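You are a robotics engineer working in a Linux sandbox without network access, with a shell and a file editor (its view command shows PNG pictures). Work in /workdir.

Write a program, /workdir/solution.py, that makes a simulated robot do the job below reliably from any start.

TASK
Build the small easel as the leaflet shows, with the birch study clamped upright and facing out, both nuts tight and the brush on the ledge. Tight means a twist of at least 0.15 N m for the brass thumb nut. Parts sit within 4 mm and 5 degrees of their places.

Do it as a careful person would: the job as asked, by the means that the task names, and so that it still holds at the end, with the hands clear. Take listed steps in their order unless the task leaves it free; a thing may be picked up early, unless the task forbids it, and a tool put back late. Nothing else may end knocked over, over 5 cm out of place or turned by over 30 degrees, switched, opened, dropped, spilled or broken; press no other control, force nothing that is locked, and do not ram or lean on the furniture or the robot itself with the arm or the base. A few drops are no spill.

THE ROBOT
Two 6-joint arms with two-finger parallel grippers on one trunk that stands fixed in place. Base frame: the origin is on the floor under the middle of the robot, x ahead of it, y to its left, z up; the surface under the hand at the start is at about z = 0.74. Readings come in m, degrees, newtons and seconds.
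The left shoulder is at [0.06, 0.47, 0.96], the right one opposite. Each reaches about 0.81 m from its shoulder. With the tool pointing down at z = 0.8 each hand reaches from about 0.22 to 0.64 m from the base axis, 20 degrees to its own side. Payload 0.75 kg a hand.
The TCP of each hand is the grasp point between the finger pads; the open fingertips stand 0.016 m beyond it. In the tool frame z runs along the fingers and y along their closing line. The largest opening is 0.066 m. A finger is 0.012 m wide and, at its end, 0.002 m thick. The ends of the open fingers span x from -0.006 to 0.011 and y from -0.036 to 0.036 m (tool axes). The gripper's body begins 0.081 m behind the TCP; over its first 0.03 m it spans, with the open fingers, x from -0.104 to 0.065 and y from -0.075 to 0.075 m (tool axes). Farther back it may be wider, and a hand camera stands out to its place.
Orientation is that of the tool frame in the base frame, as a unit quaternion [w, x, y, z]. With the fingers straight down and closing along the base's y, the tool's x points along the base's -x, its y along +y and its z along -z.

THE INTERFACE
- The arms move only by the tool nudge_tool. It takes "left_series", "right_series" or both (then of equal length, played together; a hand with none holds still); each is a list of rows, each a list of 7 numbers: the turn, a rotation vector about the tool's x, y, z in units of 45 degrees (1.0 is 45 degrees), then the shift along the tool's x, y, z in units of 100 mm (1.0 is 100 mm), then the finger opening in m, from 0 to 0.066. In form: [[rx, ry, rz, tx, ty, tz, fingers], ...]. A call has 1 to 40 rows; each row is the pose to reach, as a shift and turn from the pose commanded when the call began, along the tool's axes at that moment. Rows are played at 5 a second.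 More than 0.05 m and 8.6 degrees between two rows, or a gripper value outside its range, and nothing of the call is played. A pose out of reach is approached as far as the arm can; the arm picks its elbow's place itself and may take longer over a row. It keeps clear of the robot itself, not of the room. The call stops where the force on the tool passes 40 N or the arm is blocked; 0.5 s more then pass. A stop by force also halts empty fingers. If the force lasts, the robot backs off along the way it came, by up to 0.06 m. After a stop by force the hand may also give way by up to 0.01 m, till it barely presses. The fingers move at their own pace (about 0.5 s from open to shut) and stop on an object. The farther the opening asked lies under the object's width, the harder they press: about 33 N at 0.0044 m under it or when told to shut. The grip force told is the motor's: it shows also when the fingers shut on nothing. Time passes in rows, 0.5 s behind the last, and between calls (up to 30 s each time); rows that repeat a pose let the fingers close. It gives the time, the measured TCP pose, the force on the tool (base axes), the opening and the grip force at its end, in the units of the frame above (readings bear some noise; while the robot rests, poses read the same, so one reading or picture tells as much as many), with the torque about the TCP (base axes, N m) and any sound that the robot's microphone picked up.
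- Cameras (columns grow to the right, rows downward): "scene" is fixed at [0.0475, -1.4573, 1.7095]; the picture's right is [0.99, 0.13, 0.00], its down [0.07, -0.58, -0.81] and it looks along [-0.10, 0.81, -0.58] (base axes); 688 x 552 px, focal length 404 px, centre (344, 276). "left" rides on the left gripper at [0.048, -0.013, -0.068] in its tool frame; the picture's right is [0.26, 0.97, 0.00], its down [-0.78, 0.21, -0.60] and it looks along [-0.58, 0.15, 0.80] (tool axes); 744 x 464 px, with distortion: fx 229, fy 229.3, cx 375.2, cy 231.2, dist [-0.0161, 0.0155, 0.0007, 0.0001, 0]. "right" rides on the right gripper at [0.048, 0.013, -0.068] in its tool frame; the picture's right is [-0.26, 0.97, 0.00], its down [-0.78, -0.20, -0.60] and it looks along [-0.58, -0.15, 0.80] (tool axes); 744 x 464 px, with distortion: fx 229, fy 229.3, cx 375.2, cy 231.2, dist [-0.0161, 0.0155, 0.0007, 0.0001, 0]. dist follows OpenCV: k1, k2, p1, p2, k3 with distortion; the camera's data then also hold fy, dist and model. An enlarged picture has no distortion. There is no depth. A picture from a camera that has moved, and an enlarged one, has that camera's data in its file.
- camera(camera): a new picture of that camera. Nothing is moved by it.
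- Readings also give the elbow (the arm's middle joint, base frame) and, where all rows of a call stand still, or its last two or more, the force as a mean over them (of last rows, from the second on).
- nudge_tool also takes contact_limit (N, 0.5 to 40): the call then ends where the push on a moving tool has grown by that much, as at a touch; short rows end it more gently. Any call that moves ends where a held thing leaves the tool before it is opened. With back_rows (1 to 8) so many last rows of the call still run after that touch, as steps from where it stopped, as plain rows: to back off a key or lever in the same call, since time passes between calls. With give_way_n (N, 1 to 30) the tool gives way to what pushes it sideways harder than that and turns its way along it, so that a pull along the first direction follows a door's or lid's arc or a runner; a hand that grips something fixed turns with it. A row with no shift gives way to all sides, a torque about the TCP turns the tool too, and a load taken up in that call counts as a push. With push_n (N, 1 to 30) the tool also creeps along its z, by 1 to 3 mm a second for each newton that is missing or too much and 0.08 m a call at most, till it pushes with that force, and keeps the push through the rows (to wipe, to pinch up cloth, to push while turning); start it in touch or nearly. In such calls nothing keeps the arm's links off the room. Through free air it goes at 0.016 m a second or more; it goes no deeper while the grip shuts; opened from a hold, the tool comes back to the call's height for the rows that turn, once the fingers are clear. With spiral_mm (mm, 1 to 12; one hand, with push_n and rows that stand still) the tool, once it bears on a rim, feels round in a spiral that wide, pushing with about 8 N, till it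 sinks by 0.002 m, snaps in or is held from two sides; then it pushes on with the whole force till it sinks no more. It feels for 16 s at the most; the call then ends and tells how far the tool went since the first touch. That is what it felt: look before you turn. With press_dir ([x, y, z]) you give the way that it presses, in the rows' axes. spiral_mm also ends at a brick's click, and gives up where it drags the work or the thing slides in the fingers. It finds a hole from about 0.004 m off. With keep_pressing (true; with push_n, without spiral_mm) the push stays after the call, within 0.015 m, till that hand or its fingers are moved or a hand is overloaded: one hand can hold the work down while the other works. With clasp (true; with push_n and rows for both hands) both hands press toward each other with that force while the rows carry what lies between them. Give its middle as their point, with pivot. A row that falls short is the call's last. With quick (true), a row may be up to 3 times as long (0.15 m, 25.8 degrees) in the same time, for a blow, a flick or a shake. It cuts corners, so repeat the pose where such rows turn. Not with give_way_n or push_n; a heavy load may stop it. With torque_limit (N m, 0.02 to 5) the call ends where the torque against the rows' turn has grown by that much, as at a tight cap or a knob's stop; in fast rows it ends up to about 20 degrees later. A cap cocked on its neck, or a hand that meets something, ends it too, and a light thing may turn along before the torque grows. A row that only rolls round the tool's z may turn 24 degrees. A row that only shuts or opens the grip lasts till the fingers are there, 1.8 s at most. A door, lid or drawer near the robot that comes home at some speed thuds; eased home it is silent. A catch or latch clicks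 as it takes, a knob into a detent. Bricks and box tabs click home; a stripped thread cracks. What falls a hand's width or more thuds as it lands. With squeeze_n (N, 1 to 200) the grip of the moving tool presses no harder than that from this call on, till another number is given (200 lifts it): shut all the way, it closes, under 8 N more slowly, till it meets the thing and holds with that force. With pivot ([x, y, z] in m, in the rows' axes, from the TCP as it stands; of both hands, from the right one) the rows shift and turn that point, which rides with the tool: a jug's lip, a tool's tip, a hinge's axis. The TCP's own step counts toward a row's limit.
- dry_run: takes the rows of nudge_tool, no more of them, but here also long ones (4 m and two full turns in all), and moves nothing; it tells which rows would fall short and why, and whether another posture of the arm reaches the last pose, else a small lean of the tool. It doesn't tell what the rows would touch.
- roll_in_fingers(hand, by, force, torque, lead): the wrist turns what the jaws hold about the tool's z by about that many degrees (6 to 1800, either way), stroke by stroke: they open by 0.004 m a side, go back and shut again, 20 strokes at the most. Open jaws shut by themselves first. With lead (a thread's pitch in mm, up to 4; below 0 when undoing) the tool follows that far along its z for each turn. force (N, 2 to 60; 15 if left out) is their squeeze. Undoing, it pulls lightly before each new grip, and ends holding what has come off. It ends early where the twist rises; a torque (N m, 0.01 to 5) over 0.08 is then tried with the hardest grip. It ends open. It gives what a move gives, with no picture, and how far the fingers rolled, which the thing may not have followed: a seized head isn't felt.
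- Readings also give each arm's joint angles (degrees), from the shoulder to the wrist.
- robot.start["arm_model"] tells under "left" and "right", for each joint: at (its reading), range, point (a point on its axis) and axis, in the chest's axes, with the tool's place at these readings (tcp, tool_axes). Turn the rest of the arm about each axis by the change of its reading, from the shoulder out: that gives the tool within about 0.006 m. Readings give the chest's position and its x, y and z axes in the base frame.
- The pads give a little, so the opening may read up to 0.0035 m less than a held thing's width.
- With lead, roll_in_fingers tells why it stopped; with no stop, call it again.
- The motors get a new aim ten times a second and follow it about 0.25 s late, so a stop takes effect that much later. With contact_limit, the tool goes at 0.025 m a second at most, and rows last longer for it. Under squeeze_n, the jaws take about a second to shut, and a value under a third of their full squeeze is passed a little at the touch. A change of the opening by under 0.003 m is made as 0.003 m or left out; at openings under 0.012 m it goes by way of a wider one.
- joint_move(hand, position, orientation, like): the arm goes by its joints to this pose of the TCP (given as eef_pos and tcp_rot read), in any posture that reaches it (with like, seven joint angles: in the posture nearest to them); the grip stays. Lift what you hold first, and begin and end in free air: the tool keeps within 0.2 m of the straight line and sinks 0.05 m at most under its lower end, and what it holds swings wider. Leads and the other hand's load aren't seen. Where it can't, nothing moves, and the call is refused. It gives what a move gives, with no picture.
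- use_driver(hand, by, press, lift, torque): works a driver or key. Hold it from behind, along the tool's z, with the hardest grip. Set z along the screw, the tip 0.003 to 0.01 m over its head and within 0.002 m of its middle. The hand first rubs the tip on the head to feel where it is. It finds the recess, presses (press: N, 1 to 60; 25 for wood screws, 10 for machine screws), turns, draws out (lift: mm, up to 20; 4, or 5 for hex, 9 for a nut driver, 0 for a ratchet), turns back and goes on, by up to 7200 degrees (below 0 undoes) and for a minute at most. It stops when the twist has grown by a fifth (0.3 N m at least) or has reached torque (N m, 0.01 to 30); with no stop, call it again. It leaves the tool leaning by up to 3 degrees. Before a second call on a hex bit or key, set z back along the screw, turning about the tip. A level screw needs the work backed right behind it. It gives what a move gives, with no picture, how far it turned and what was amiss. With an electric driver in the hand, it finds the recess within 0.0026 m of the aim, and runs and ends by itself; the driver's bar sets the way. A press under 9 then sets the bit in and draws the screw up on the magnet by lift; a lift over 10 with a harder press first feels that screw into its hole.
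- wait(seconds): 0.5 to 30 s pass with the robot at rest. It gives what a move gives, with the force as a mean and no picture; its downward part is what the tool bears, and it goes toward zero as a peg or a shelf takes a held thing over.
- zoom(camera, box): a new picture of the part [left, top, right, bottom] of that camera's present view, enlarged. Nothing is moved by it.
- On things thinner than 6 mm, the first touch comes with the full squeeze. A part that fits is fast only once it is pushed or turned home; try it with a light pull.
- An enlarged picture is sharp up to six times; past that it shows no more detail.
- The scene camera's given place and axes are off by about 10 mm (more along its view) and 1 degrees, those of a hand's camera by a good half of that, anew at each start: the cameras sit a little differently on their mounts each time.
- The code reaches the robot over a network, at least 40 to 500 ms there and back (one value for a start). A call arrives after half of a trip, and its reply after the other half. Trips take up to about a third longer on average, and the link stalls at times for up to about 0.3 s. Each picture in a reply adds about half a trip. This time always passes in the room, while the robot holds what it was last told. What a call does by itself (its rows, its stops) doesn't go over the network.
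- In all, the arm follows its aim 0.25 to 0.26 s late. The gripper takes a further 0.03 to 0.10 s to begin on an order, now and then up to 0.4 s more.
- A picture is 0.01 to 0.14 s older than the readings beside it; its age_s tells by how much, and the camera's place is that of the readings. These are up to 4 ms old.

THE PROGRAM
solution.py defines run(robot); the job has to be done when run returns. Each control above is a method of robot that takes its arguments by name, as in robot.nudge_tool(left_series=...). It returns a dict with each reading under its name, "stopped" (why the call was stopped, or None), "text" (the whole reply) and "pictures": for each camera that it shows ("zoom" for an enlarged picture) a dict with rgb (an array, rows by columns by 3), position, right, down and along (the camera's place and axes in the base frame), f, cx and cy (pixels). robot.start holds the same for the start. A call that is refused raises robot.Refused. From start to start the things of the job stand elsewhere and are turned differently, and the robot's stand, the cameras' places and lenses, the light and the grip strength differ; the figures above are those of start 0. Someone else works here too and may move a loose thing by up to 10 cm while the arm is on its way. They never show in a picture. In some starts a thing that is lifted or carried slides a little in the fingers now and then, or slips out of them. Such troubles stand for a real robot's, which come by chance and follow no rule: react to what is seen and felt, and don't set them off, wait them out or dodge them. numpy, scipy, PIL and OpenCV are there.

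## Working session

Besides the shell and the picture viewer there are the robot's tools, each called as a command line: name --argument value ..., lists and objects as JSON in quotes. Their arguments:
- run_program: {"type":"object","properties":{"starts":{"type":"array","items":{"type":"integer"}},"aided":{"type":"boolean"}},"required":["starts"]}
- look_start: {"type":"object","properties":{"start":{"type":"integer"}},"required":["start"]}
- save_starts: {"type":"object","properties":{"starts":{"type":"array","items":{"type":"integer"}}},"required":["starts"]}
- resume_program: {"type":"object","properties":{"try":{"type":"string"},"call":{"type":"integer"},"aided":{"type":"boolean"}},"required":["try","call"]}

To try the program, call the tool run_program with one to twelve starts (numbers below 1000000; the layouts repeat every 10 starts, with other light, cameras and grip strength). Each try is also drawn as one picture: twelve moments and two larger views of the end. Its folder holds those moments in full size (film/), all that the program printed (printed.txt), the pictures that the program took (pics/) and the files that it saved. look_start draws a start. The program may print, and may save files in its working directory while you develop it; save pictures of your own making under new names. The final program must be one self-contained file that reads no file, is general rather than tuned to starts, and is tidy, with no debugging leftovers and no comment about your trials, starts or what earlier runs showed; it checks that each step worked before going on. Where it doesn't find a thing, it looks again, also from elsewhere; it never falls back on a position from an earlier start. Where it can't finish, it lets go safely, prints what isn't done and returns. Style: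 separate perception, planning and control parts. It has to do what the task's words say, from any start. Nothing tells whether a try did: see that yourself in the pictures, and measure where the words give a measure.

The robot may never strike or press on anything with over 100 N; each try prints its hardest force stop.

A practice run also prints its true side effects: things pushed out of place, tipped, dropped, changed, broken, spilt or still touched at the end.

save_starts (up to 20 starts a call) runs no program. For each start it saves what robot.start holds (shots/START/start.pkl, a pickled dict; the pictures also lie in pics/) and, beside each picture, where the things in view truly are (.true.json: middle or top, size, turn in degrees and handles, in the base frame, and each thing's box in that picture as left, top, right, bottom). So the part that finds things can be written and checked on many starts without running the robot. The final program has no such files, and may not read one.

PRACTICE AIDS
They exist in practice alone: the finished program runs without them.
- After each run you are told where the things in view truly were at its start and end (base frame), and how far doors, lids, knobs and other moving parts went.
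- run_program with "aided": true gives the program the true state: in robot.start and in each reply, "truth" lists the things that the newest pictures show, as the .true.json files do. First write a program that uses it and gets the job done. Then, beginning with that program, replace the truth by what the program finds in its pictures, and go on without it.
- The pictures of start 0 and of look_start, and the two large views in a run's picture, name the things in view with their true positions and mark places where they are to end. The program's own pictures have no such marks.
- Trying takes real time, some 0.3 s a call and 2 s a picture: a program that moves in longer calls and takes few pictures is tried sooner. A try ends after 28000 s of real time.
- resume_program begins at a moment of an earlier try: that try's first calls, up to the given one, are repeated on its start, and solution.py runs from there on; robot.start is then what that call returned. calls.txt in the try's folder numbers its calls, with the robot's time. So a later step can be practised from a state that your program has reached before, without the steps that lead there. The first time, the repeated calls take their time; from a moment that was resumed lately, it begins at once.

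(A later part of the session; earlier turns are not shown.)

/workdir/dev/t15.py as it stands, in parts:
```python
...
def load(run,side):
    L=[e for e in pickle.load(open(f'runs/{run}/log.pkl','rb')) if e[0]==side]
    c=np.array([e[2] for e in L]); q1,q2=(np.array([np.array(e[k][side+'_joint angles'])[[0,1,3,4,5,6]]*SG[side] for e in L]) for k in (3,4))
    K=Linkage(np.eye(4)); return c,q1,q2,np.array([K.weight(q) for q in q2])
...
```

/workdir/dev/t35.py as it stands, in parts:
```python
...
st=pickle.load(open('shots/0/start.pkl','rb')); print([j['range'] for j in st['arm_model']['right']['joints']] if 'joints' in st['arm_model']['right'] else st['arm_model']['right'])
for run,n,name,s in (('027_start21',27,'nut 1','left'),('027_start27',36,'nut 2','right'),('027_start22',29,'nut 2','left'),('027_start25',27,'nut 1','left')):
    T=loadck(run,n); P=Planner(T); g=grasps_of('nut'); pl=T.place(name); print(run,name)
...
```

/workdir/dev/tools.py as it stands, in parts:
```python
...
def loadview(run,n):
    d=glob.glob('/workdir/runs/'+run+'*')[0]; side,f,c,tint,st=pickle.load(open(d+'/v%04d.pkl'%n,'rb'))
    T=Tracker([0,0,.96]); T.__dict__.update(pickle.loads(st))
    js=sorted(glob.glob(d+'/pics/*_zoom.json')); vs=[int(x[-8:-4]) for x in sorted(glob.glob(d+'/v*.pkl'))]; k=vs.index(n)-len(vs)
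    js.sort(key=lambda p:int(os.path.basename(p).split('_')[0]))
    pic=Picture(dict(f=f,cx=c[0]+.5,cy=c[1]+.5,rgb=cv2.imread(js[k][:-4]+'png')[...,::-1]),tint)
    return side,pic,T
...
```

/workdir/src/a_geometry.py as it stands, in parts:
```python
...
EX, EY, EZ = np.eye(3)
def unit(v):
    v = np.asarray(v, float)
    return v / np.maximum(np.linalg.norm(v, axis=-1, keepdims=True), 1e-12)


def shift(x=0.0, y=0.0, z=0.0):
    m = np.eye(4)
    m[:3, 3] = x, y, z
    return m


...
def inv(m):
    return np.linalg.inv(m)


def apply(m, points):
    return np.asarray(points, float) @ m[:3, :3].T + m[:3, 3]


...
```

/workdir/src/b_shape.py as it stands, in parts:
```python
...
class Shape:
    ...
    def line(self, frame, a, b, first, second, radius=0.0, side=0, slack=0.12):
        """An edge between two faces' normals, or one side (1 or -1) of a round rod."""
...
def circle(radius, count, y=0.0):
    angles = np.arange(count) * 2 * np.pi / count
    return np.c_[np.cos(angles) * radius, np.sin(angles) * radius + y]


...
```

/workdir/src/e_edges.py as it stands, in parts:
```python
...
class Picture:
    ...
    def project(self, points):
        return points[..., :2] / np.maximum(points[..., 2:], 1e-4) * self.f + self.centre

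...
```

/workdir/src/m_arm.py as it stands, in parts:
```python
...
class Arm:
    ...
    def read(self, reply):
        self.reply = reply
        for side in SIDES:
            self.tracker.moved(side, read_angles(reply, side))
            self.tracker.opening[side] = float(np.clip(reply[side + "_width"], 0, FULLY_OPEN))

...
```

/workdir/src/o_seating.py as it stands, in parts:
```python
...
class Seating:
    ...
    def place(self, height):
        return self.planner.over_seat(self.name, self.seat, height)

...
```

```bash
cd /workdir && cat src/i_space.py; cat dev/env.py dev/mock.py | head -80; cat dev/lg.sh; ls runs/028_start4 | grep -v '^v' | head -40
```

```text
# ============================================================================
# PLANNING 1: keeping clear of things. A body is a shape with its pose.
# ============================================================================

PATH_GAP, WORK_GAP, FAR = 0.014, 0.0015, 0.045
LEVERS = np.array([0.6, 0.6, 0.45, 0.2, 0.25, 0.15]) * np.pi / 180
ROBOT_AND_TABLE = solid_boxes(
    ((-400, 200), span(620), (-260, -120)), ((-100, 50), span(80), (-120, 1100)), ((200, 1500), span(1500), (-320, -220)),
    *(((-40, 150), span(90, y), (-120, -75)) for y in (470, -470)))
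BEYOND_BOARD = solid_boxes(
    ((230, 600), span(900), (-11, 110)), ((280, 600), span(900), (100, 300)),
    *((span(250), span(300, y), (-11, 55)) for y in (730, -730)))


def separation(frames, halves, other_frames, other_halves):
    """For pairs of boxes a lower bound of their distance; below zero where they overlap."""
    back = np.swapaxes(frames[..., :3, :3], -1, -2)
    turned = back @ other_frames[..., :3, :3]
    offset = (back @ (other_frames[..., :3, 3:] - frames[..., :3, 3:]))
    size, mine, theirs = np.abs(turned), halves[..., :, None], other_halves[..., None, :]
    own_faces = np.abs(offset) - mine - (size * theirs).sum(axis=-1, keepdims=True)
    other_faces = np.abs((turned * offset).sum(axis=-2, keepdims=True)) - theirs - (size * mine).sum(axis=-2, keepdims=True)
    a, b = [1, 2, 0], [2, 0, 1]
    edges = np.abs(offset[..., b, :] * turned[..., a, :] - offset[..., a, :] * turned[..., b, :])
    edges -= mine[..., a, :] * size[..., b, :] + mine[..., b, :] * size[..., a, :]
    edges -= theirs[..., a] * size[..., b] + theirs[..., b] * size[..., a]
    edges = np.where(size < 0.999, edges / np.sqrt(np.maximum(1 - size ** 2, 1e-4)), -1)
    return np.maximum.reduce([part.max(axis=(-1, -2)) for part in (own_faces, other_faces, edges)])


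class Obstacles:
    """The blocks of some bodies that stand still."""

    def __init__(self, bodies):
        self.frames = np.concatenate([place @ shape.frames for shape, place in bodies])
        self.halves = np.concatenate([shape.halves for shape, _ in bodies])
        self.low, self.high = self.bounds(self.frames, self.halves)

    @staticmethod
    def bounds(frames, halves):
        extent = (np.abs(frames[..., :3, :3]) * halves[..., None, :]).sum(axis=-1)
        return frames[..., :3, 3] - extent, frames[..., :3, 3] + extent

    def gaps(self, frames, halves, far=FAR):
        """For each row of moving blocks, the least distance to an obstacle, up to far."""
        low, high = self.bounds(frames, halves)
        low, high, result = low - far, high + far, np.full(len(frames), far)
        row, fixed = np.nonzero(np.all((low.min(axis=1)[:, None] < self.high) & (high.max(axis=1)[:, None] > self.low), axis=-1))
        pair, block = np.nonzero(np.all((low[row] < self.high[fixed, None]) & (high[row] > self.low[fixed, None]), axis=-1))
        row, fixed = row[pair], fixed[pair]
        np.minimum.at(result, row, separation(frames[row, block], halves[block], self.frames[fixed], self.halves[fixed]))
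        return result

    def gaps_of(self, shape, places, far=FAR):
        return self.gaps(places[:, None] @ shape.frames, shape.halves, far)

    def hand_gaps(self, side, tools, openings, far=FAR):
        """The least distance of a hand for each of its poses."""
        hand, fingers = HANDS[side], finger_blocks(0)
        slid = np.tile(fingers.frames, (len(tools), 1, 1, 1))
        slid[..., 1, 3] += np.sign(fingers.frames[:, 1, 3]) * np.reshape(openings, (-1, 1)) / 2
        frames = np.concatenate([tools[:, None] @ hand.frames, tools[:, None] @ slid], axis=1)
        return self.gaps(frames, np.vstack([hand.halves + 0.003, fingers.halves]), far)


def arm_bodies(linkage, side, angles, opening):
    frames = linkage.frames(angles)
    return [(LINKS[1], frames[1]), (LINKS[2], frames[2]), (HANDS[side], frames[6]), (finger_blocks(round(1000 * opening)), frames[6])]


class Space:
    """The room that one arm has among some bodies. Its load is a shape with its pose in the tool's axes."""

    def __init__(self, linkage, side, bodies, load=None):
        self.linkage, self.side, self.load, self.obstacles = linkage, side, load, Obstacles(bodies)

    def gaps(self, angles, openings, far=FAR):
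        """The least distance of the arm and its load for each posture."""
        openings, result = np.broadcast_to(openings, len(angles)), [np.zeros(0)]
        for start in range(0, len(angles), 200):
            frames, around = self.linkage.frames(angles[start:start + 200]), self.obstacles
            links = np.concatenate([frames[:, k, None] @ shape.frames for k, shape in LINKS.items()], axis=1)
            sizes = np.vstack([shape.halves for shape in LINKS.values()])
            gaps = [around.hand_gaps(self.side, frames[:, 6], openings[start:start + 200], far), around.gaps(links, sizes + 0.008, far)]
            outer, outer_sizes = HANDS[self.side].frames[-1:], HANDS[self.side].halves[-1:]
            if self.load:
                shape, place = self.load
                gaps.append(around.gaps_of(shape, frames[:, 6] @ place, far))
                outer, outer_sizes = np.vstack([outer, place @ shape.frames]), np.vstack([outer_sizes, shape.halves + 0.012])
            own = separation((frames[:, 6, None] @ outer)[:, :, None], outer_sizes[:, None], links[:, None], sizes[None])
            result.append(np.minimum.reduce(gaps + [own.min(axis=(1, 2)) + 0.008]))
        return np.concatenate(result)

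    def cost_along(self, lines, openings, most=3000):
        """The cost of moving the tool along each line of poses: infinite where it cannot."""
        angles = self.linkage.solve(lines)
        cost = strain(angles).max(axis=1)
        cost[np.nan_to_num(np.abs(np.diff(angles, axis=1))).max(axis=(1, 2)) > 25] = np.inf
        cost[np.argsort(cost)[most:]] = np.inf
        least, openings = np.full(len(lines), 0.01), np.broadcast_to(openings, len(lines))
        for k in range(lines.shape[1]):
            alive = np.flatnonzero(np.isfinite(cost) & (least > WORK_GAP))
            least[alive] = np.minimum(least[alive], self.gaps(angles[alive, k], openings[alive], 0.01))
        return np.where(least > WORK_GAP, cost + 0.002 / np.maximum(least, WORK_GAP) - 0.2, np.inf)

    def route(self, start, goal, opening, rng):
        """Closely spaced postures from start to goal with their gaps, or None."""
        ends = np.array([start, goal])
        end_gaps = self.gaps(ends, opening)

        def needed(gap, angles):
            """Near a tight end less of a gap will do."""
            return np.minimum((end_gaps - 0.0015 + 0.1 * np.maximum(np.abs(angles[:, None] - ends) @ LEVERS - 0.04, 0)).min(axis=1), gap)

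        def leg(gap, a, b):
            path = np.linspace(a, b, 2 + int(np.abs(b - a) @ LEVERS / 0.014))
            gaps = self.gaps(path, opening)
            return path, gaps, gaps - needed(gap, path)

        legs = self.search(ends, functools.partial(leg, PATH_GAP))
        for width, gap in zip((0.6, 1, 1.5, 1, 2.2), PATH_GAP * np.array([1, 1, 1, 0.6, 0.6])):
            if legs:
                break
            nodes = start + (goal - start) * np.clip(rng.uniform(-0.4, 1.4, (170, 1)), 0, 1)
            nodes += rng.normal((0, -8, 0, 0, 0, 0), (10, 12, 14, 20, 18, 20), (170, 6)) * width * rng.uniform(0.2, 1, (170, 1))
            nodes = np.vstack([np.clip(nodes, LOWEST, HIGHEST), self.retreats(ends, rng)])
            legs = self.search(np.vstack([ends, nodes[self.gaps(nodes, opening) > 1.3 * needed(gap, nodes)]]), functools.partial(leg, gap))
        return legs and tuple(np.concatenate(part) for part in zip(*legs))[:2]

    def retreats(self, ends, rng, count=70):
        """Postures in which the tool has risen or drawn back from one of the ends, without turning."""
        tools = self.linkage.tool(ends)[rng.integers(0, 2, count)]
        ways = np.where(rng.random((count, 1)) < 0.5, EZ, -tools[:, :3, 2]) + rng.normal(size=(count, 3)) * rng.choice((0, 0.5, 1.5), (count, 1))
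        tools[:, :3, 3] += unit(ways) * rng.uniform(0.02, 0.14, (count, 1))
        angles = self.linkage.solve(tools)
        return angles[np.isfinite(angles).all(axis=1)]

    @staticmethod
    def search(nodes, leg):
        """A short chain of free legs from the first node to the second, or None. Legs near a spot that was blocked grow dearer."""
        points, tried = nodes * LEVERS, {}
        squares = ((points[:, None] - points) ** 2).sum(axis=-1) + 1e-9
        lengths = np.sqrt(squares) + 0.3 * squares + 0.02
        while len(tried) < 100:
            before, chain = dijkstra(lengths, indices=1, return_predecessors=True)[1], [0]
            while chain[-1] > 1 or len(chain) == 1:
                chain.append(before[chain[-1]])
            if chain[-1] < 0:
                break
            pairs = list(zip(chain, chain[1:]))
            for a, b in pairs:
                path, _, spare = tried[a, b] = tried.get((a, b)) or leg(nodes[a], nodes[b])
                if spare.min() < 0:
                    near = ((points - path[spare.argmin()] * LEVERS) ** 2).sum(axis=1)
                    along = np.clip((squares + near[:, None] - near) / (2 * squares), 0, 1)
                    passing = (1 - along) * near[:, None] + along * near - along * (1 - along) * squares
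                    lengths += (lengths > 0) * 0.15 * np.exp(-passing / 0.04 ** 2)
                    lengths[a, b] = lengths[b, a] = 0
                    break
            else:
                return [tried[pair] for pair in pairs]
        return None


import pickle,time,json,sys,glob,os
for f in sorted(glob.glob('/workdir/src/*.py')): exec(compile(open(f).read(),f,'exec'))
exec(open('/workdir/dev/tools.py').read())
BASES={0:(.507,-.12),1:(.457,-.07),2:(.507,-.07),3:(.507,-.02),4:(.507,-.02),5:(.457,-.12),6:(.557,-.02),7:(.457,-.07),8:(.507,-.02),9:(.457,-.07)}
def things(n):
    T={}
    for f in glob.glob(f'/workdir/shots/{n}/pics/*.true.json'):
        for t in json.load(open(f))['things']: T[(t['name'],tuple(np.round(t['centre'][:2],2)))]=t
    return list(T.values())
def world(n):
    T=Tracker([0,0,.96]); b=BASES[n]; cov=spread(.1,.1)
    T.add('base','room',shift(*b,.751),cov); T.add('board','room',shift(*b,.751)@BOARD_FROM_BASE,cov); T.add('study','room',T.place('board')@HOLDER,cov)
    T.add('brush','room',T.place('board')@RESTS@shift(z=.014),cov); c={'upright':0,'nut':0}
    for t in sorted(things(n),key=lambda t:t['centre'][1]):
        k={'easel upright':'upright','easel mast':'mast','easel ledge':'ledge','easel clamp block':'clamp','easel head rail':'rail','brass thumb nut':'nut'}.get(t['name'])
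        if not k: continue
        name=k
        if k in c: c[k]+=1; name=f'{k} {c[k]}'
        P=laid(name,rz(t['yaw']+90)@WAYS_TO_LIE[k][0],*t['centre'][:2])
        if k=='nut' and t['tilt']>20: P=pose(ry(t['tilt']),t['centre'])@shift(z=-.008)
        T.add(name,'room',P,cov)
    for s in SIDES: T.moved(s,T.linkage(s).solve(RESTING[s][0]))
    return T
def describe(T,side,tool): 
    z=tool[:3,2]; return 'az %.0f pitch %.0f q %s'%(np.degrees(np.arctan2(z[1],z[0])),np.degrees(np.arcsin(-z[2])),np.round(T.linkage(side).solve(tool)).astype(int))
def pretend(T,P,name,steps=None,verbose=True,once=False):
    t=time.time(); r=P.first_step(name,steps)
    for k in range(3):
        if not r: print('   ',name,'NO PLAN'); break
        side,g,step=r
        if T.parent[name]=='room':
            tool=T.place(name)@g.poses[0]; print(f'  {name}: {side} picks at',apply(g.poses[0],PINCH)*1e3,describe(T,side,tool))
            T.moved(side,T.linkage(side).solve(shift(z=.05)@tool)); T.add(name,side,inv(g.poses[0]),spread(.1,.1)); T.opening[side]=g.widths[0]
        print(f'      {step.action} cost {step.cost:.1f}',describe(T,side,step.place@g.poses[0]),middle_of(name,step.place).round(3),'%.1fs'%(time.time()-t)); t=time.time()
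        goal=T.linkage(side).solve((P.approach(name) if step.action=='seat' else shift(z=.05*(step.action=='lay')))@step.place@g.poses[0])
        if P.route(side,goal) is None: print('      NO ROUTE')
        T.moved(side,T.linkage(side).solve(RESTING[side][0])); T.opening[side]=.066
        if step.action=='hand over':
            o=OTHER[side]; T.moved(o,T.linkage(o).solve(step.place@step.grasp.poses[0])); T.add(name,o,inv(step.grasp.poses[0]),spread(.1,.1)); T.opening[o]=step.grasp.widths[0]
            print('         to',apply(step.grasp.poses[0],PINCH)*1e3); r=P.next_step(name,steps)
        elif step.action=='lay':
            T.add(name,'room',step.place,spread(.1,.1))
            if once: return
            r=P.first_step(name)
        else: T.add(name,'base',inv(T.place('base'))@step.place,spread(.1,.1)); return
    T.add(name,'base',inv(T.place('base'))@P.seats(name)[0],spread(.1,.1))
#!/bin/bash
# lg.sh run from to [pattern to drop]
awk -v a=$2 -v b=$3 '$1>=a && $1<=b' /workdir/runs/$1*/log.txt | grep -v "CHECKP\|> find\|${4:-xxxx}" | sed 's/ \+/ /g; s/ \[\[.*//' | cut -d' ' -f2,4- | cut -c1-${W:-170}
calls.txt
ck0439.pkl
ck0572.pkl
ck0579.pkl
ck0593.pkl
ck0603.pkl
ck0618.pkl
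ck0635.pkl
ck0880.pkl
ck0921.pkl
ck0952.pkl
ck0962.pkl
ck0963.pkl
ck0964.pkl
ck0965.pkl
ck0966.pkl
ck0967.pkl
ck0968.pkl
ck0969.pkl
ck0970.pkl
ck0971.pkl
ck0972.pkl
ck0973.pkl
ck0974.pkl
film
film.png
log.txt
moves.pkl
pics
printed.txt
solution.py
```

```bash
cd /workdir && W=170 dev/lg.sh 028 921 975 | head -90; cat dev/v.py
```

```text
921 see 921 right base 0.66/333
921 PLAN drag base 4 [right,pinch[ -72. -107. 13.] z[ 0.8 0. -0.6] y[0. 1. 0.],4] [502.8 -13.2 751.1]
921 > watch left [ 0.5 -0. 0.8] [base]
922 move left 132mm err [-0.2 -0.3 -0.1] 0.2deg F [ 0.3 -0.8 -2.7] w 65.9
922 > reach_for right base pinch[ -72. -107. 13.] z[ 0.8 0. -0.6] y[0. 1. 0.]
923 move right 214mm err [0.7 0.1 0.6] 0.3deg F [ 0.7 3.3 -1.7] w 36.0
924 grip right 37.0 -> 36.0 0.0
925 see 925 right BAD-base 0.56/286
926 move right 30mm err [-0.4 -1. -0.3] 0.4deg F [-1.8 -2.5 2.5] w 36.0
927 see 927 right base 0.67/179
928 move right 20mm err [ 0.1 -0.5 -0.8] 0.4deg F [-1.9 -2.5 2.6] w 36.0
929 grip right 0.0 -> 23.8 32.8
930 move right 6mm contact err [ 0.2 -3.2 -0.1] 1.1deg F [-7.3 -7.6 4.7] w 23.8
931 see 931 left base 0.90/412
932 see 932 right BAD-base 0.46/139
932 * drag base [487.8 -54.8 750.7] yaw -0.8 wrist 1.3 friction 5.4
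933 move right 43mm contact err [ 1. -2.3 -0.1] 0.8deg F [ -5.1 -10.1 2.2] w 23.8
934 see 934 left base 0.91/300
935 see 935 right BAD-base 0.46/137
935 * drag base [504.4 -16.2 751.5] yaw -0.2 wrist 2.0 friction 6.2
936 move right 2mm contact err [ 0.1 -1.6 -0.1] 0.8deg F [-1.6 -7.3 5.4] w 23.8
937 see 937 left base 0.90/356
938 see 938 right BAD-base 0.46/138
938 * drag base [504.6 -15.9 751.2] yaw -0.2 wrist 2.0 friction 6.7
939 move right 2mm contact err [ 0.3 -1.5 0. ] 0.7deg F [ 0.6 -3.4 -2.9] w 23.8
940 see 940 left base 0.90/354
941 see 941 right BAD-base 0.44/140
941 * drag base [505. -15.8 750.8] yaw -0.1 wrist 2.1 friction 7.2
942 move right 2mm contact err [ 0.4 -0.6 0. ] 0.7deg F [ 5. -1.9 -3.3] w 23.8
943 see 943 left base 0.86/348
944 see 944 right BAD-base 0.44/142
944 * drag base [504.6 -15. 750.9] yaw -0.2 wrist 2.3 friction 7.3
945 move right 1mm contact err [ 0.2 -0.4 0. ] 0.8deg F [ 4. -1.3 -4.4] w 23.8
946 see 946 left base 0.90/352
947 see 947 right BAD-base 0.45/141
947 * drag base [504.3 -15.1 751.1] yaw -0.2 wrist 2.4 friction 7.4
947 > let_go right
949 grip right 35.8 -> 35.6 0.0
950 move right 50mm contact err [-0. 1.6 1. ] 0.3deg F [ 1.9 3.1 -3.6] w 35.6
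951 see 951 left base 0.91/350
952 see 952 right BAD-base 0.57/293
952 = study [1.1 0.1 1.1] [-0. 1.5 0. ]
952 = mast [0.2 0.4 0.5] [0.1 1.4 0. ]
952 = upright 1 [ 2. -3.1 0.9] [-1.2 0.2 -0.6]
952 = upright 2 [-1.3 0.8 0.8] [ 0.4 2. -0.1]
952 = rail [5.7 0.2 0.7] [0.8 1.6 0.3]
952 = clamp [ 4.1 0.1 -0.7] [0.2 4.6 0.2]
952 = nut 1 [-3.6 -1.7 1.1] [ 0.4 -1.4 -3. ]
952 = ledge [ 0.4 -0.7 0.7] [-0. -0.2 0.1]
952 = nut 2 [-4.6 1. 1.4] [-1.3 -1.4 1.3]
952 STEP 15
952 PLAN brush [right,pinch[ 0. 0. -1.5] z[ 0. -0. -1.] y[-1. -0. 0.],seat 0.7] [ 61. 46. 72. -46. 51. -3.]
952 > reach_for right brush pinch[ 0. 0. -1.5] z[ 0. -0. -1.] y[-1. -0. 0.]
953 grip right 18.6 -> 18.7 0.1
954 move right 113mm err [ 0.8 0.1 -0. ] 0.3deg F [-2.8 -5.9 0.8] w 18.7
954 grip right 18.6 -> 18.7 0.0
955 see 955 right BAD-base 0.52/76 brush 0.83/119/s0.17
956 move right 29mm err [-1.6 -0.7 -1.5] 0.5deg F [-2.7 -4.1 0.9] w 18.7
957 move right 2mm err [-0.8 -0. -1.2] 0.4deg F [ 2.7 4. -1.5] w 18.7
958 see 958 right BAD-base 0.32/64 BAD-brush 0.85/97/s0.09
959 move right 19mm err [-0.6 -0.4 0. ] 0.3deg F [-0.8 -0.5 1.8] w 18.7
960 grip right 0.0 -> 9.7 32.7
961 move right 55mm err [0.2 0.6 1.3] 0.3deg F [-0.1 -0.8 -3. ] w 9.7
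962 see 962 right BAD-base 0.55/130 brush 0.79/85/s0.23
962 PLAN brush None None
962 TROUBLE there is no way to handle the brush
963 PLAN brush None None
963 TROUBLE there is no way to handle the brush
964 PLAN brush None None
964 TROUBLE there is no way to handle the brush
965 PLAN brush None None
965 TROUBLE there is no way to handle the brush
966 PLAN brush None None
966 TROUBLE there is no way to handle the brush
967 PLAN brush None None
967 TROUBLE there is no way to handle the brush
968 PLAN brush None None
968 TROUBLE there is no way to handle the brush
969 PLAN brush None None
969 TROUBLE there is no way to handle the brush
970 PLAN brush None None
970 TROUBLE there is no way to handle the brush
971 PLAN brush None None
971 TROUBLE there is no way to handle the brush
972 PLAN brush None None
972 TROUBLE there is no way to handle the brush
973 PLAN brush None None
973 TROUBLE there is no way to handle the brush
974 PLAN brush None None
974 TROUBLE there is no way to handle the brush
"""v.py run n1 n2 ... -> pics/m.png"""
import sys,glob,cv2,numpy as np
d=glob.glob('/workdir/runs/'+sys.argv[1]+'*')[0]; fs=[]
for a in sys.argv[2:]:
    if '-' in a: lo,hi=map(int,a.split('-')); fs+=[f for f in sorted(glob.glob(d+'/v*.jpg')) if lo<=int(f[-8:-4])<=hi]
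    else: fs.append(d+'/v%04d.jpg'%int(a))
ims=[cv2.resize(cv2.imread(f),(744,464)) for f in fs]; n=1 if len(ims)==1 else 2 if len(ims)<=6 else 3 if len(ims)<=12 else 4
while len(ims)%n: ims.append(ims[0]*0)
W=np.vstack([np.hstack(ims[k:k+n]) for k in range(0,len(ims),n)]); s=min(1,1750/W.shape[1])
cv2.imwrite('/workdir/pics/m.png',cv2.resize(W,None,fx=s,fy=s,interpolation=cv2.INTER_AREA)); print(len(fs))
```

```bash
cd /workdir && cat src/e_edges.py | sed -n 60,222p
```

```text
        along = np.clip(points @ centre / np.einsum("ij,ij->i", points, points), 0, 1)
        near = np.flatnonzero(~result & (np.linalg.norm(points * along[:, None] - centre, axis=1) < radius))
        if len(near):
            rate = points[near] @ planes[:, :3].T
            rate[np.abs(rate) < 1e-9] = 1e-9
            reach = planes[:, 3] / rate
            enter = np.where(rate < 0, reach, 0.0).max(axis=1)
            leave = np.where(rate > 0, reach, 1.0).min(axis=1)
            result[near] = enter < leave
    return result


class Outline:
    """The edge points of a shape that a picture should show, at one pose of the shape."""

    def __init__(self, picture, shape, place, others=(), spacing=4.0):
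        self.picture, self.shape = picture, shape
        eye = inv(place)[:3, 3]
        local, outward, against_air, seen = shape.contour(eye)
        points = apply(place, local)
        pixels = picture.project(points)
        ahead = picture.project(points + shape.direction @ place[:3, :3].T * 1e-4) - pixels
        pace = np.linalg.norm(ahead, axis=1) * shape.pitch / 1e-4
        stride = np.maximum(1, np.round(spacing / np.maximum(pace, 0.05))).astype(int)
        seen &= (points[:, 2] > 0.012) & picture.contains(pixels, 4) & (shape.rank % stride == stride // 2)
        index = np.flatnonzero(seen)
        index = index[~hidden(points[index], list(others) + shape.solids_at(place))]
        self.index, self.pixels, self.points = index, pixels[index], points[index]
        self.against_air, self.edge = against_air[index], shape.edge[index]
        self.tangent = unit(ahead[index])
        normal = self.tangent[:, ::-1] * [1, -1]
        out = picture.project(self.points + outward[index] @ place[:3, :3].T * 1e-4) - self.pixels
        self.normal = normal * np.where(np.einsum("ij,ij->i", normal, out) < 0, -1, 1)[:, None]
        depth = self.points[:, 2:]
        slope = np.c_[self.normal, -np.einsum("ij,ij->i", self.normal, self.points[:, :2] / depth)]
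        slope = (slope * picture.f / depth) @ place[:3, :3]
        self.jacobian = np.c_[slope, np.cross(local[index], slope)]
        self.scale = picture.f / depth[:, 0]

    def __len__(self):
        return len(self.index)

    def search(self, reach, keep=4):
        """Finds the best steps in colour within reach pixels across each point."""
        picture, offsets = self.picture, np.arange(-reach - 4, reach + 5)
        line = self.pixels[:, None] + offsets[None, :, None] * self.normal[:, None]
        colours = sum(picture.sample(line + s * self.tangent[:, None]) for s in (-1.5, 0, 1.5)) / 3
        change = colours[:, 2:] - colours[:, :-2]
        grey = change.mean(axis=2)
        size = np.sqrt(grey ** 2 + 1.5 * ((change - grey[..., None]) ** 2).sum(axis=2))
        before, here, after = size[:, 2:-4], size[:, 3:-3], size[:, 4:-2]
        inner = (colours[:, 1:-7] + colours[:, 2:-6]) / 2
        outer = (colours[:, 6:-2] + colours[:, 7:-1]) / 2
        contrast = here / (colours[:, 4:-4].mean(axis=2) + 30)
        score = ramp(contrast, 0.02, 0.09) * (0.75 + 0.25 * ramp(contrast, 0.09, 0.3))
        score *= (here >= before) & (here > after) & picture.contains(line[:, 4:-4], 2)
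        material = self.shape.material
        inside, outside = picture.looks_like(material, inner), picture.looks_like(material, outer)
        if material == "finger":
            score *= inside * ramp(outer.mean(axis=2) / (inner.mean(axis=2) + 3), 1.15, 1.6)
        elif material != "any":
            beyond = 0.1 if material == "board" else 0.55
            score *= inside * np.where(self.against_air[:, None], 1 - (1 - beyond) * outside, 0.4 + 0.6 * outside)
        if material not in ("finger", "any"):
            score *= 1 - 0.7 * picture.looks_like("robot", outer)
        fine = 0.5 * (before - after) / np.minimum(before - 2 * here + after, -1e-6)
        best = np.argsort(-score, axis=1)[:, :keep]
        self.offset = np.take_along_axis(offsets[4:-4] + np.clip(fine, -0.5, 0.5), best, axis=1)
        self.score = np.take_along_axis(score, best, axis=1)
        return self

    def match(self, twist, tolerance):
        """For each point the nearest step's offset, and how well it agrees."""
        miss = self.offset - (self.jacobian @ twist)[:, None]
        width = np.hypot(tolerance, self.scale * self.shape.slack[self.index])[:, None]
        agree = self.score * np.exp(-0.5 * (miss / width) ** 2)
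        best = agree.argmax(axis=1)[:, None]
        return np.take_along_axis(self.offset, best, axis=1)[:, 0], np.take_along_axis(agree, best, axis=1)[:, 0]

    def weights(self, agree):
        """Inverse variances; the points of one edge share its error."""
        count = np.bincount(self.edge, agree)[self.edge]
        shared = 0.25 ** 2 + (self.scale * self.shape.slack[self.index]) ** 2
        return agree / (0.5 ** 2 + count * shared)

    def guesses(self, root, reach, rng):
        """Twists that explain the steps well, drawn from the covariance root @ root.T."""
        basis, grid = self.jacobian @ root, np.arange(-reach, reach + 1)
        rows = np.arange(len(self))[:: max(1, len(self) // 160)]
        basis, miss = basis[rows], self.offset[rows, :, None] - grid
        width = max(1.5, reach / 8)
        trials = rng.normal(size=(2500, 6)) * 1.2
        trials[0] = 0
        curvature = basis.T @ basis / len(rows)
        while True:
            table = (self.score[rows, :, None] * np.exp(-0.5 * (miss / width) ** 2)).max(axis=1)
            table[:, [0, -1]] = 0
            at = np.clip(np.rint(trials @ basis.T), -reach, reach).astype(int) + reach
            value = table[np.arange(len(rows)), at].mean(axis=1) - 0.004 * (trials ** 2).sum(axis=1)
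            order = np.argsort(-value)[:300]
            moves, leaders = trials[order] @ basis.T, []
            free = np.ones(len(order), bool)
            while free.any() and len(leaders) < 12:
                first = np.flatnonzero(free)[0]
                leaders.append(trials[order[first]])
                free &= np.sqrt(((moves - moves[first]) ** 2).mean(axis=1)) > 1.5 * width
            if width <= 1.5:
                return [root @ leader for leader in leaders[:3]]
            step = np.linalg.cholesky(np.linalg.inv(np.eye(6) * 2 + curvature * 4 / width ** 2))
            noise = rng.normal(size=(len(leaders), 150, 6)) @ step.T
            noise[:, 0] = 0
            trials = (np.array(leaders)[:, None] + noise).reshape(-1, 6)
            width = max(1.5, width * 0.65)


class Fit:
    """A shape's pose in a camera's axes, as the edges and a prior guess give it. quality is the share of the edges
    that were found, and support that share for the way of moving that they confirm least."""

    def __init__(self, picture, shape, prior, covariance, others, start, tolerances):
        self.place, self.quality, self.support, self.count, self.value = start, 0.0, 0.0, 0, -1.0
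        stiffness = np.linalg.inv(covariance)
        for tolerance in tolerances:
            self.outline = outline = Outline(picture, shape, self.place, others)
            self.count = len(outline)
            if self.count < 6:
                return
            outline.search(int(3 + 2 * tolerance))
            back, twist = to_twist(inv(self.place) @ prior), np.zeros(6)
            for _ in range(4):
                offset, agree = outline.match(twist, tolerance)
                weighted = outline.jacobian.T * outline.weights(agree)
                self.information, pull = weighted @ outline.jacobian, weighted @ offset
                twist = np.linalg.solve(self.information + stiffness, pull + stiffness @ back)
            self.place = self.place @ from_twist(twist)
            self.pull = pull - self.information @ twist
        self.agree = np.minimum(1.25 * outline.match(twist, 1.0)[1], 1)
        self.quality = float(np.average(self.agree, weights=np.bincount(outline.edge)[outline.edge] ** -0.4))
        self.value = self.quality - 0.003 * float((twist - back) @ stiffness @ (twist - back))
        weighted, floor = outline.jacobian.T * outline.weights(np.ones(self.count)), np.linalg.inv(shape.spread(1.5, 2))
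        borne = (weighted * self.agree) @ outline.jacobian
        self.support = float(np.linalg.eigvals(np.linalg.solve(weighted @ outline.jacobian + floor, borne + floor)).real.min())


def fit_shape(picture, shape, prior, covariance, others=()):
    """The best Fit near the prior pose, or None where too little of the shape is in view."""
    outline = Outline(picture, shape, prior, others)
    if len(outline) < 8:
        return None
    covariance = covariance + spread(0.02, 0.005)
    root = np.linalg.cholesky(covariance)
    doubt = float(np.percentile(np.linalg.norm(outline.jacobian @ root, axis=1), 80))
    if doubt < 1.2:
        fits = [Fit(picture, shape, prior, covariance, others, prior, (1.8, 0.9))]
    else:
        reach = int(min(3 * doubt + 4, 70))
        twists = outline.search(reach, keep=6).guesses(root, reach, np.random.default_rng(0))
        steps = (4.0, 2.5, 1.5, 0.9) if doubt > 5 else (2.5, 1.5, 0.9)
        fits = [Fit(picture, shape, prior, covariance, others, prior @ from_twist(t), steps) for t in twists]
    best = max(fits, key=lambda fit: fit.value * min(1.0, fit.count / (0.7 * len(outline))))
    return best if best.count >= 6 else None
```

```bash
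cd /workdir && python dev/v.py 028 921 925 952 955 958 962
```

```text
6
```

View /workdir/pics/m.png

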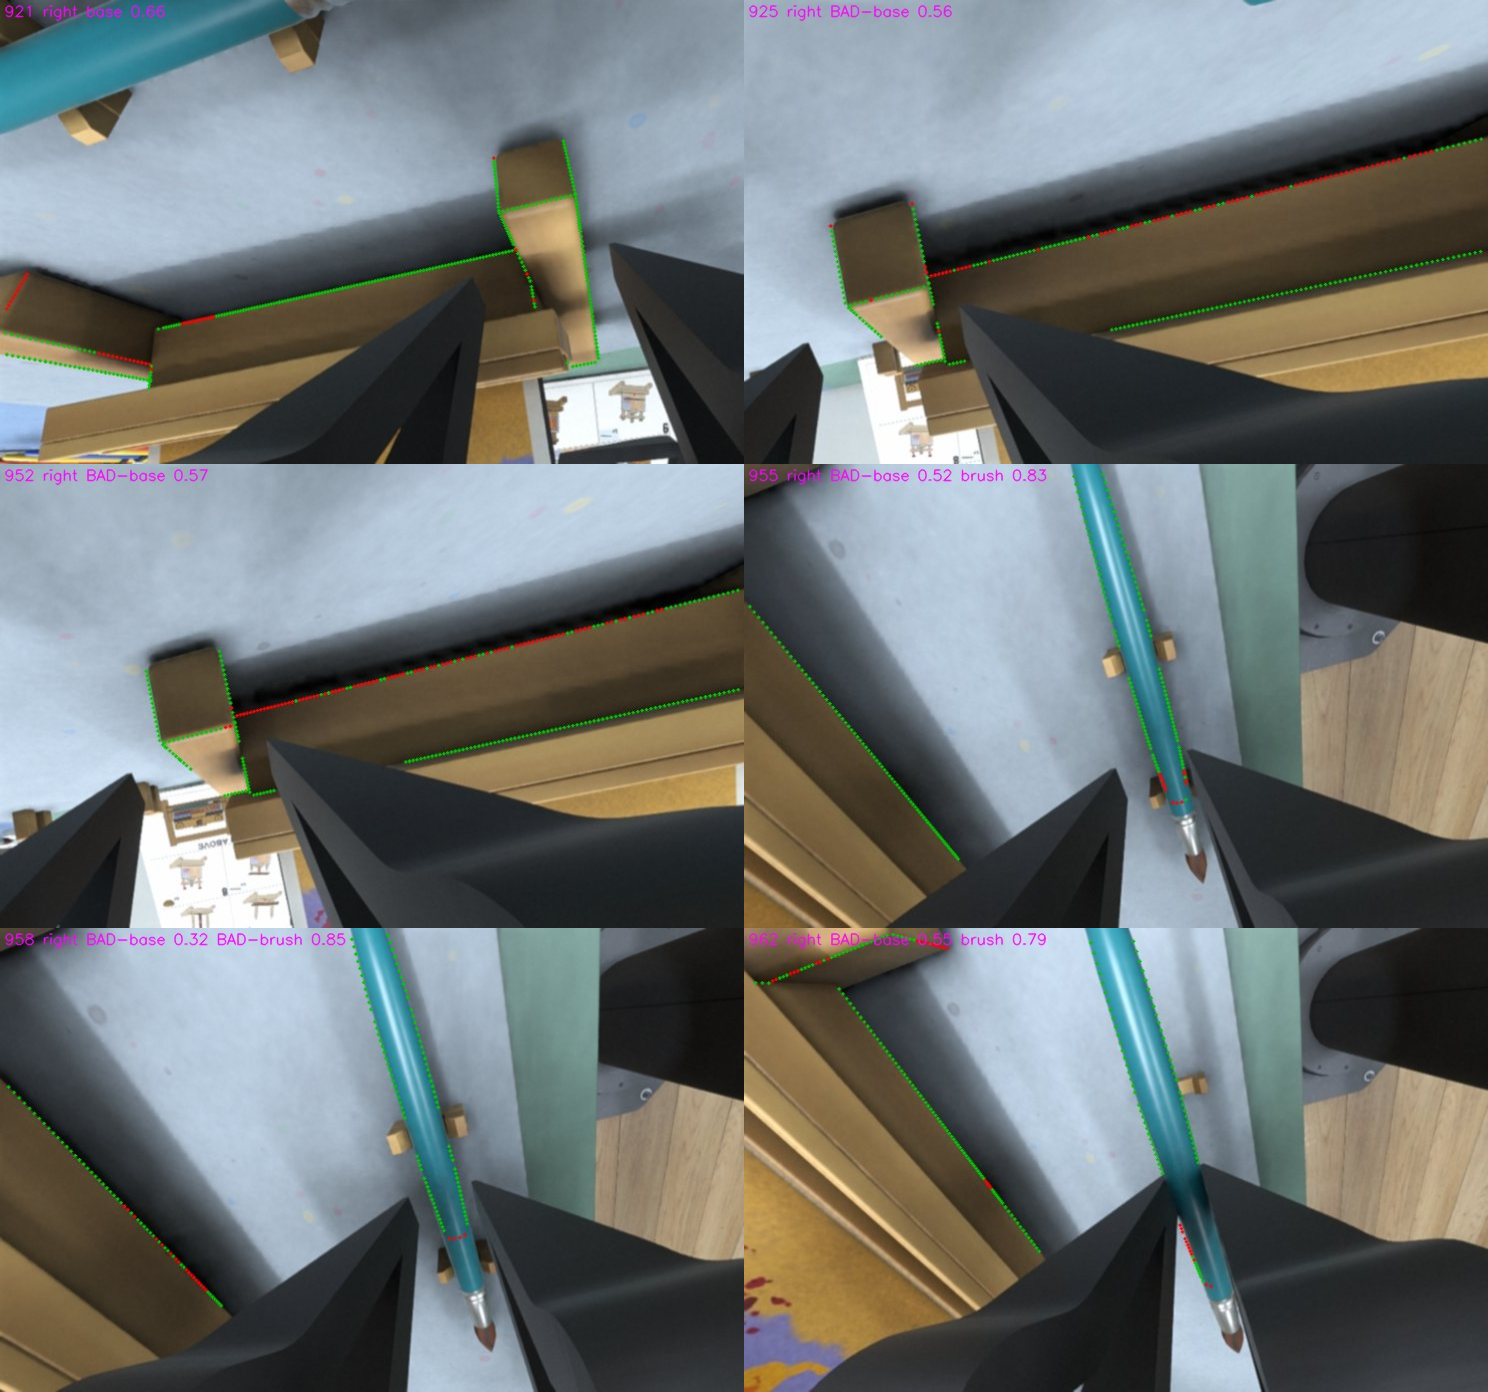

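```bash
cd /workdir && grep -h -A14 -i '"name": "[a-z ]*brush' shots/4/pics/*scene.true.json | tr -d '\n ' | cut -c1-900; echo; python - <<'E'
import json,glob
for f in glob.glob('/workdir/shots/4/pics/*.true.json'):
    for t in json.load(open(f))['things']:
        if 'brush' in t['name']: print(f,t)
E
grep -h "see.*brush" runs/027_start2*/log.txt runs/020*/log.txt | head -20; cat dev/tools.py dev/t31.py
```

```text
{"time_s":0.0,"things":[{"name":"easelupright","centre":[0.475,0.151,0.759],"size":[0.018,0.016,0.231],"yaw":-92.0,"tilt":90,"foot_top_z":[0.751,0.767],"box":[175,317,235,328]},{"name":"easelupright","centre":[0.485,0.209,0.759],"size":[0.018,0.016,0.231],"yaw":-88.0,"tilt":90,"foot_top_z":[0.751,0.767],"box":[171,328,232,344]},{"name":"easelmast","centre":[0.465,0.257,0.759],"size":[0.018,0.016,0.25],"yaw":-89.0,"tilt":90,"foot_top_z":[0.751,0.767],"box":[172,338,240,356]},{"name":"easelledge","centre":[0.337,-0.31,0.761],"size":[0.21,0.058,0.021],"yaw":-93.0,"tilt":0,"foot_top_z":[0.751,0.772],"box":[230,219,245,255]},{"name":"birchstudy","centre":[0.625,-0.275,0.813],"size":[0.18,0.012,0.125],"yaw":-90.0,"tilt":0,"foot_top_z":[0.751,0.876],"box":[162,219,178,267]},{"name":"easelclampblock","centre":[0.572,-0.311,0.763],"size":[0.05,0.056,0.025],"yaw":15.0,"tilt":0,"foot_top_z":[0.751,

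/workdir/shots/4/pics/000_scene.true.json {'name': 'sable brush', 'centre': [0.345, -0.02, 0.765], 'size': [0.011, 0.011, 0.17], 'yaw': -106.0, 'tilt': 90, 'foot_top_z': [0.76, 0.771], 'box': [235, 269, 238, 287]}
/workdir/shots/4/pics/000_right.true.json {'name': 'sable brush', 'centre': [0.345, -0.02, 0.765], 'size': [0.011, 0.011, 0.17], 'yaw': -106.0, 'tilt': 90, 'foot_top_z': [0.76, 0.771], 'box': [378, 85, 548, 130]}
/workdir/shots/4/pics/000_left.true.json {'name': 'sable brush', 'centre': [0.345, -0.02, 0.765], 'size': [0.011, 0.011, 0.17], 'yaw': -106.0, 'tilt': 90, 'foot_top_z': [0.76, 0.771]}
  27    32     see 27 right brush 0.88/133/s0.07
  29    37     see 29 right brush 0.75/134/s0.06
  27    32     see 27 right brush 0.89/131/s0.07
  22    17     see 21 right brush 0.90/132/s0.06
  27    39     see 26 left base 0.87/195 board 0.92/258 ledge 0.73/183 upright 1 0.78/75 upright 2 0.80/62 clamp 0.67/36 brush 0.62/28 BAD-nut 1 0.53/14
  36    63     see 35 right base 0.87/346 board 0.77/185/s0.21 ledge 0.60/109 upright 2 1.00/65 clamp 0.90/48 brush 0.75/50 nut 2 0.82/22
  22    14     see 21 right brush 0.85/134/s0.06
  25    25     see 24 left base 0.84/330 board 1.00/247 study 0.73/12 ledge 0.90/265 upright 1 0.85/97 upright 2 0.84/51 brush 0.83/47/s0.25 nut 1 0.71/13
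np.set_printoptions(precision=2,suppress=True,linewidth=170)
U=np.array([1e3,1e3,1e3,57.3,57.3,57.3])
def overlay(pic,items,name=None):
    im=np.clip(pic.rgb,0,255).astype(np.uint8)
    for o,ag in items:
        for k,u in enumerate(o.pixels):
            c=(0,0,255) if ag is None else ((0,200,0) if ag[k]>.3 else (255,0,0))
            cv2.circle(im,tuple(int(v) for v in np.rint(u*8)),8,c,-1,cv2.LINE_AA,3)
    if name: cv2.putText(im,name,(5,18),0,.55,(255,0,255),2)
    return im
def sheet(ims,fn,n=3,scale=1):
    while len(ims)%n: ims=ims+[ims[0]*0]
    h=max(i.shape[0] for i in ims); w=max(i.shape[1] for i in ims)
    ims=[np.pad(i,((0,h-i.shape[0]),(0,w-i.shape[1]),(0,0))) for i in ims]
    W=np.vstack([np.hstack(ims[k:k+n]) for k in range(0,len(ims),n)])
    cv2.imwrite(fn,cv2.resize(W,None,fx=scale,fy=scale,interpolation=cv2.INTER_AREA)[...,::-1])
def campose(p):
    u,_,v=np.linalg.svd(np.c_[p['right'],p['down'],p['along']]); return pose(u@v,p['position'])
def drawblocks(im,pic,poses,halves,col=(255,255,0)):
    S=np.array(list(itertools.product((-1,1),repeat=3)))
    for M,h in zip(poses,halves):
        P=apply(M,S*h); u=pic.project(P)
        for a in range(8):
            for b in (1,2,4):
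                if a<a^b and P[a,2]>.01 and P[a^b,2]>.01: cv2.line(im,tuple(int(v) for v in u[a]),tuple(int(v) for v in u[a^b]),col,1,cv2.LINE_AA)
def logpics(run,tag): return [e for e in pickle.load(open(f'/workdir/runs/{run}/log.pkl','rb')) if e[0]=='pic' and e[2] in tag]
def loadview(run,n):
    d=glob.glob('/workdir/runs/'+run+'*')[0]; side,f,c,tint,st=pickle.load(open(d+'/v%04d.pkl'%n,'rb'))
    T=Tracker([0,0,.96]); T.__dict__.update(pickle.loads(st))
    js=sorted(glob.glob(d+'/pics/*_zoom.json')); vs=[int(x[-8:-4]) for x in sorted(glob.glob(d+'/v*.pkl'))]; k=vs.index(n)-len(vs)
    js.sort(key=lambda p:int(os.path.basename(p).split('_')[0]))
    pic=Picture(dict(f=f,cx=c[0]+.5,cy=c[1]+.5,rgb=cv2.imread(js[k][:-4]+'png')[...,::-1]),tint)
    return side,pic,T
def offline_eyes(T,pic):
    E=Eyes.__new__(Eyes); E.tracker=T; E.tint={s:pic.tint.copy() for s in SIDES}; E.picture=lambda *a,**k:pic; return E
def loadck(run,n):
    d=pickle.load(open(glob.glob('/workdir/runs/'+run+'*')[0]+'/ck%04d.pkl'%n,'rb')); T=Tracker([0,0,.96]); T.__dict__.update(d['T']); return T
exec(open('dev/env.py').read())
run,name=sys.argv[1:3]; ims=[]
for n in map(int,sys.argv[3:]):
    side,pic,T=loadview(run,n); E=offline_eyes(T,pic); sl=E.slacks(name)
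    fs=[E.fit(side,pic,name,s) for s in sl[1:]]
    print(n,side,' | '.join('%.2f/%d s%.2f %s'%(f.quality,f.count,f.support,to_twist(inv(T.belief(side+' camera',name)[0])@f.place)*U) for f in fs if f))
    if fs[0]: ims.append(overlay(pic,[(fs[0].outline,fs[0].agree)],str(n)))
sheet(ims,'pics/m.png',3,.75)
```

```bash
cd /workdir && cat > dev/t37.py <<'E'
exec(open('dev/env.py').read())
ims=[]
for run,n in (('027_start21',27),('027_start22',29),('027_start25',27),('027_start29',21)):
    try: side,pic,T=loadview(run,n)
    except Exception as e: print(run,e); continue
    F=inv(T.place(side+' camera'))@T.place('base')@shift(-.162,0,.014)
    ys=np.arange(-100,100,.125); xs=np.arange(-14,14,.125)
    eye=inv(F)[:3,3]; a=unit(np.cross(EY,eye))
    P=ys[None,:,None]*EY+xs[:,None,None]*a
    u=pic.project(apply(F,P.reshape(-1,3)/1e3)).reshape(len(xs),len(ys),2).astype(np.float32)
    im=cv2.remap(np.clip(pic.rgb,0,255).astype(np.uint8),u[...,0],u[...,1],1)
    for y in range(-90,100,10):
        c=int((y+100)*8); cv2.line(im,(c,0),(c,25),(255,0,0),1); cv2.putText(im,str(y),(c-10,40),0,.45,(255,0,0),1)
    for y,r in [(-82, 2.2), (-70, 3.2), (-30, 5.3), (15, 5.4), (38, 4.3)]:
        for s in (1,-1): cv2.circle(im,(int((y+100)*8),int((14+s*r)*8)),2,(255,255,0),-1)
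    ims.append(im); print(run,n,eye)
cv2.imwrite('pics/m.png',np.vstack(ims)[...,::-1])
E
grep "see.*brush 0...\/1" runs/027_start2*/log.txt; python dev/t37.py; sed -n 1,133p src/b_shape.py | grep -n "def \|\"\"\"" 
```

```text
runs/027_start21/log.txt:  27    32     see 27 right brush 0.88/133/s0.07
runs/027_start22/log.txt:  29    37     see 29 right brush 0.75/134/s0.06
runs/027_start25/log.txt:  27    32     see 27 right brush 0.89/131/s0.07
runs/027_start27/log.txt:  22    17     see 21 right brush 0.90/132/s0.06
runs/027_start29/log.txt:  22    14     see 21 right brush 0.85/134/s0.06
027_start21 27 [ 0.08 -0.03  0.43]
027_start22 29 [ 0.01 -0.08  0.3 ]
027_start25 27 [ 0.1  -0.03  0.39]
027_start29 21 [0.08 0.04 0.37]
7:    """Convex solids, and points along their edges. Builders take millimetres."""
9:    def __init__(self, material, pitch=1.5):
13:    def line(self, frame, a, b, first, second, radius=0.0, side=0, slack=0.12):
14:        """An edge between two faces' normals, or one side (1 or -1) of a round rod."""
23:    def solid(self, frame, corners, normals, inset):
24:        """Adds a solid that hides what lies behind it, and the block round it that can collide."""
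32:    def loft(self, sections, frame=np.eye(4), radius=0.3, edges=True, slack=0.12, ends=(True, True)):
33:        """A convex solid through rectangles (z, x0, x1, y0, y1)."""
47:    def box(self, x, y, z, **options):
50:    def rim(self, outline, z, up, frame=np.eye(4), hole=True, slack=0.12, bevel=0.0):
51:        """The rim of a hole, or of a disc, in a face that looks up (1) or down (-1). Beyond a bevel the same stuff shows."""
61:    def rod(self, profile, frame=np.eye(4), edges=True, slack=0.15):
62:        """A round solid through circles (z, radius)."""
72:    def done(self):
73:        """Drops the edge points at which two solids join, and packs the rest."""
93:    def spread(self, millimetres, degrees, axes=np.eye(4)):
94:        """Covariance of a twist that is given about the shape's centre, in the axes of a rotation."""
98:    def solids_at(self, place, grow=0.0):
105:    def contour(self, eye):
106:        """Seen from eye: the edge points, their outward sides, which are silhouettes, which show."""
121:def rectangle(x, y, half_x, half_y):
125:def circle(radius, count, y=0.0):
130:def span(half, middle=0.0):grep: warning: stray \ before /
```

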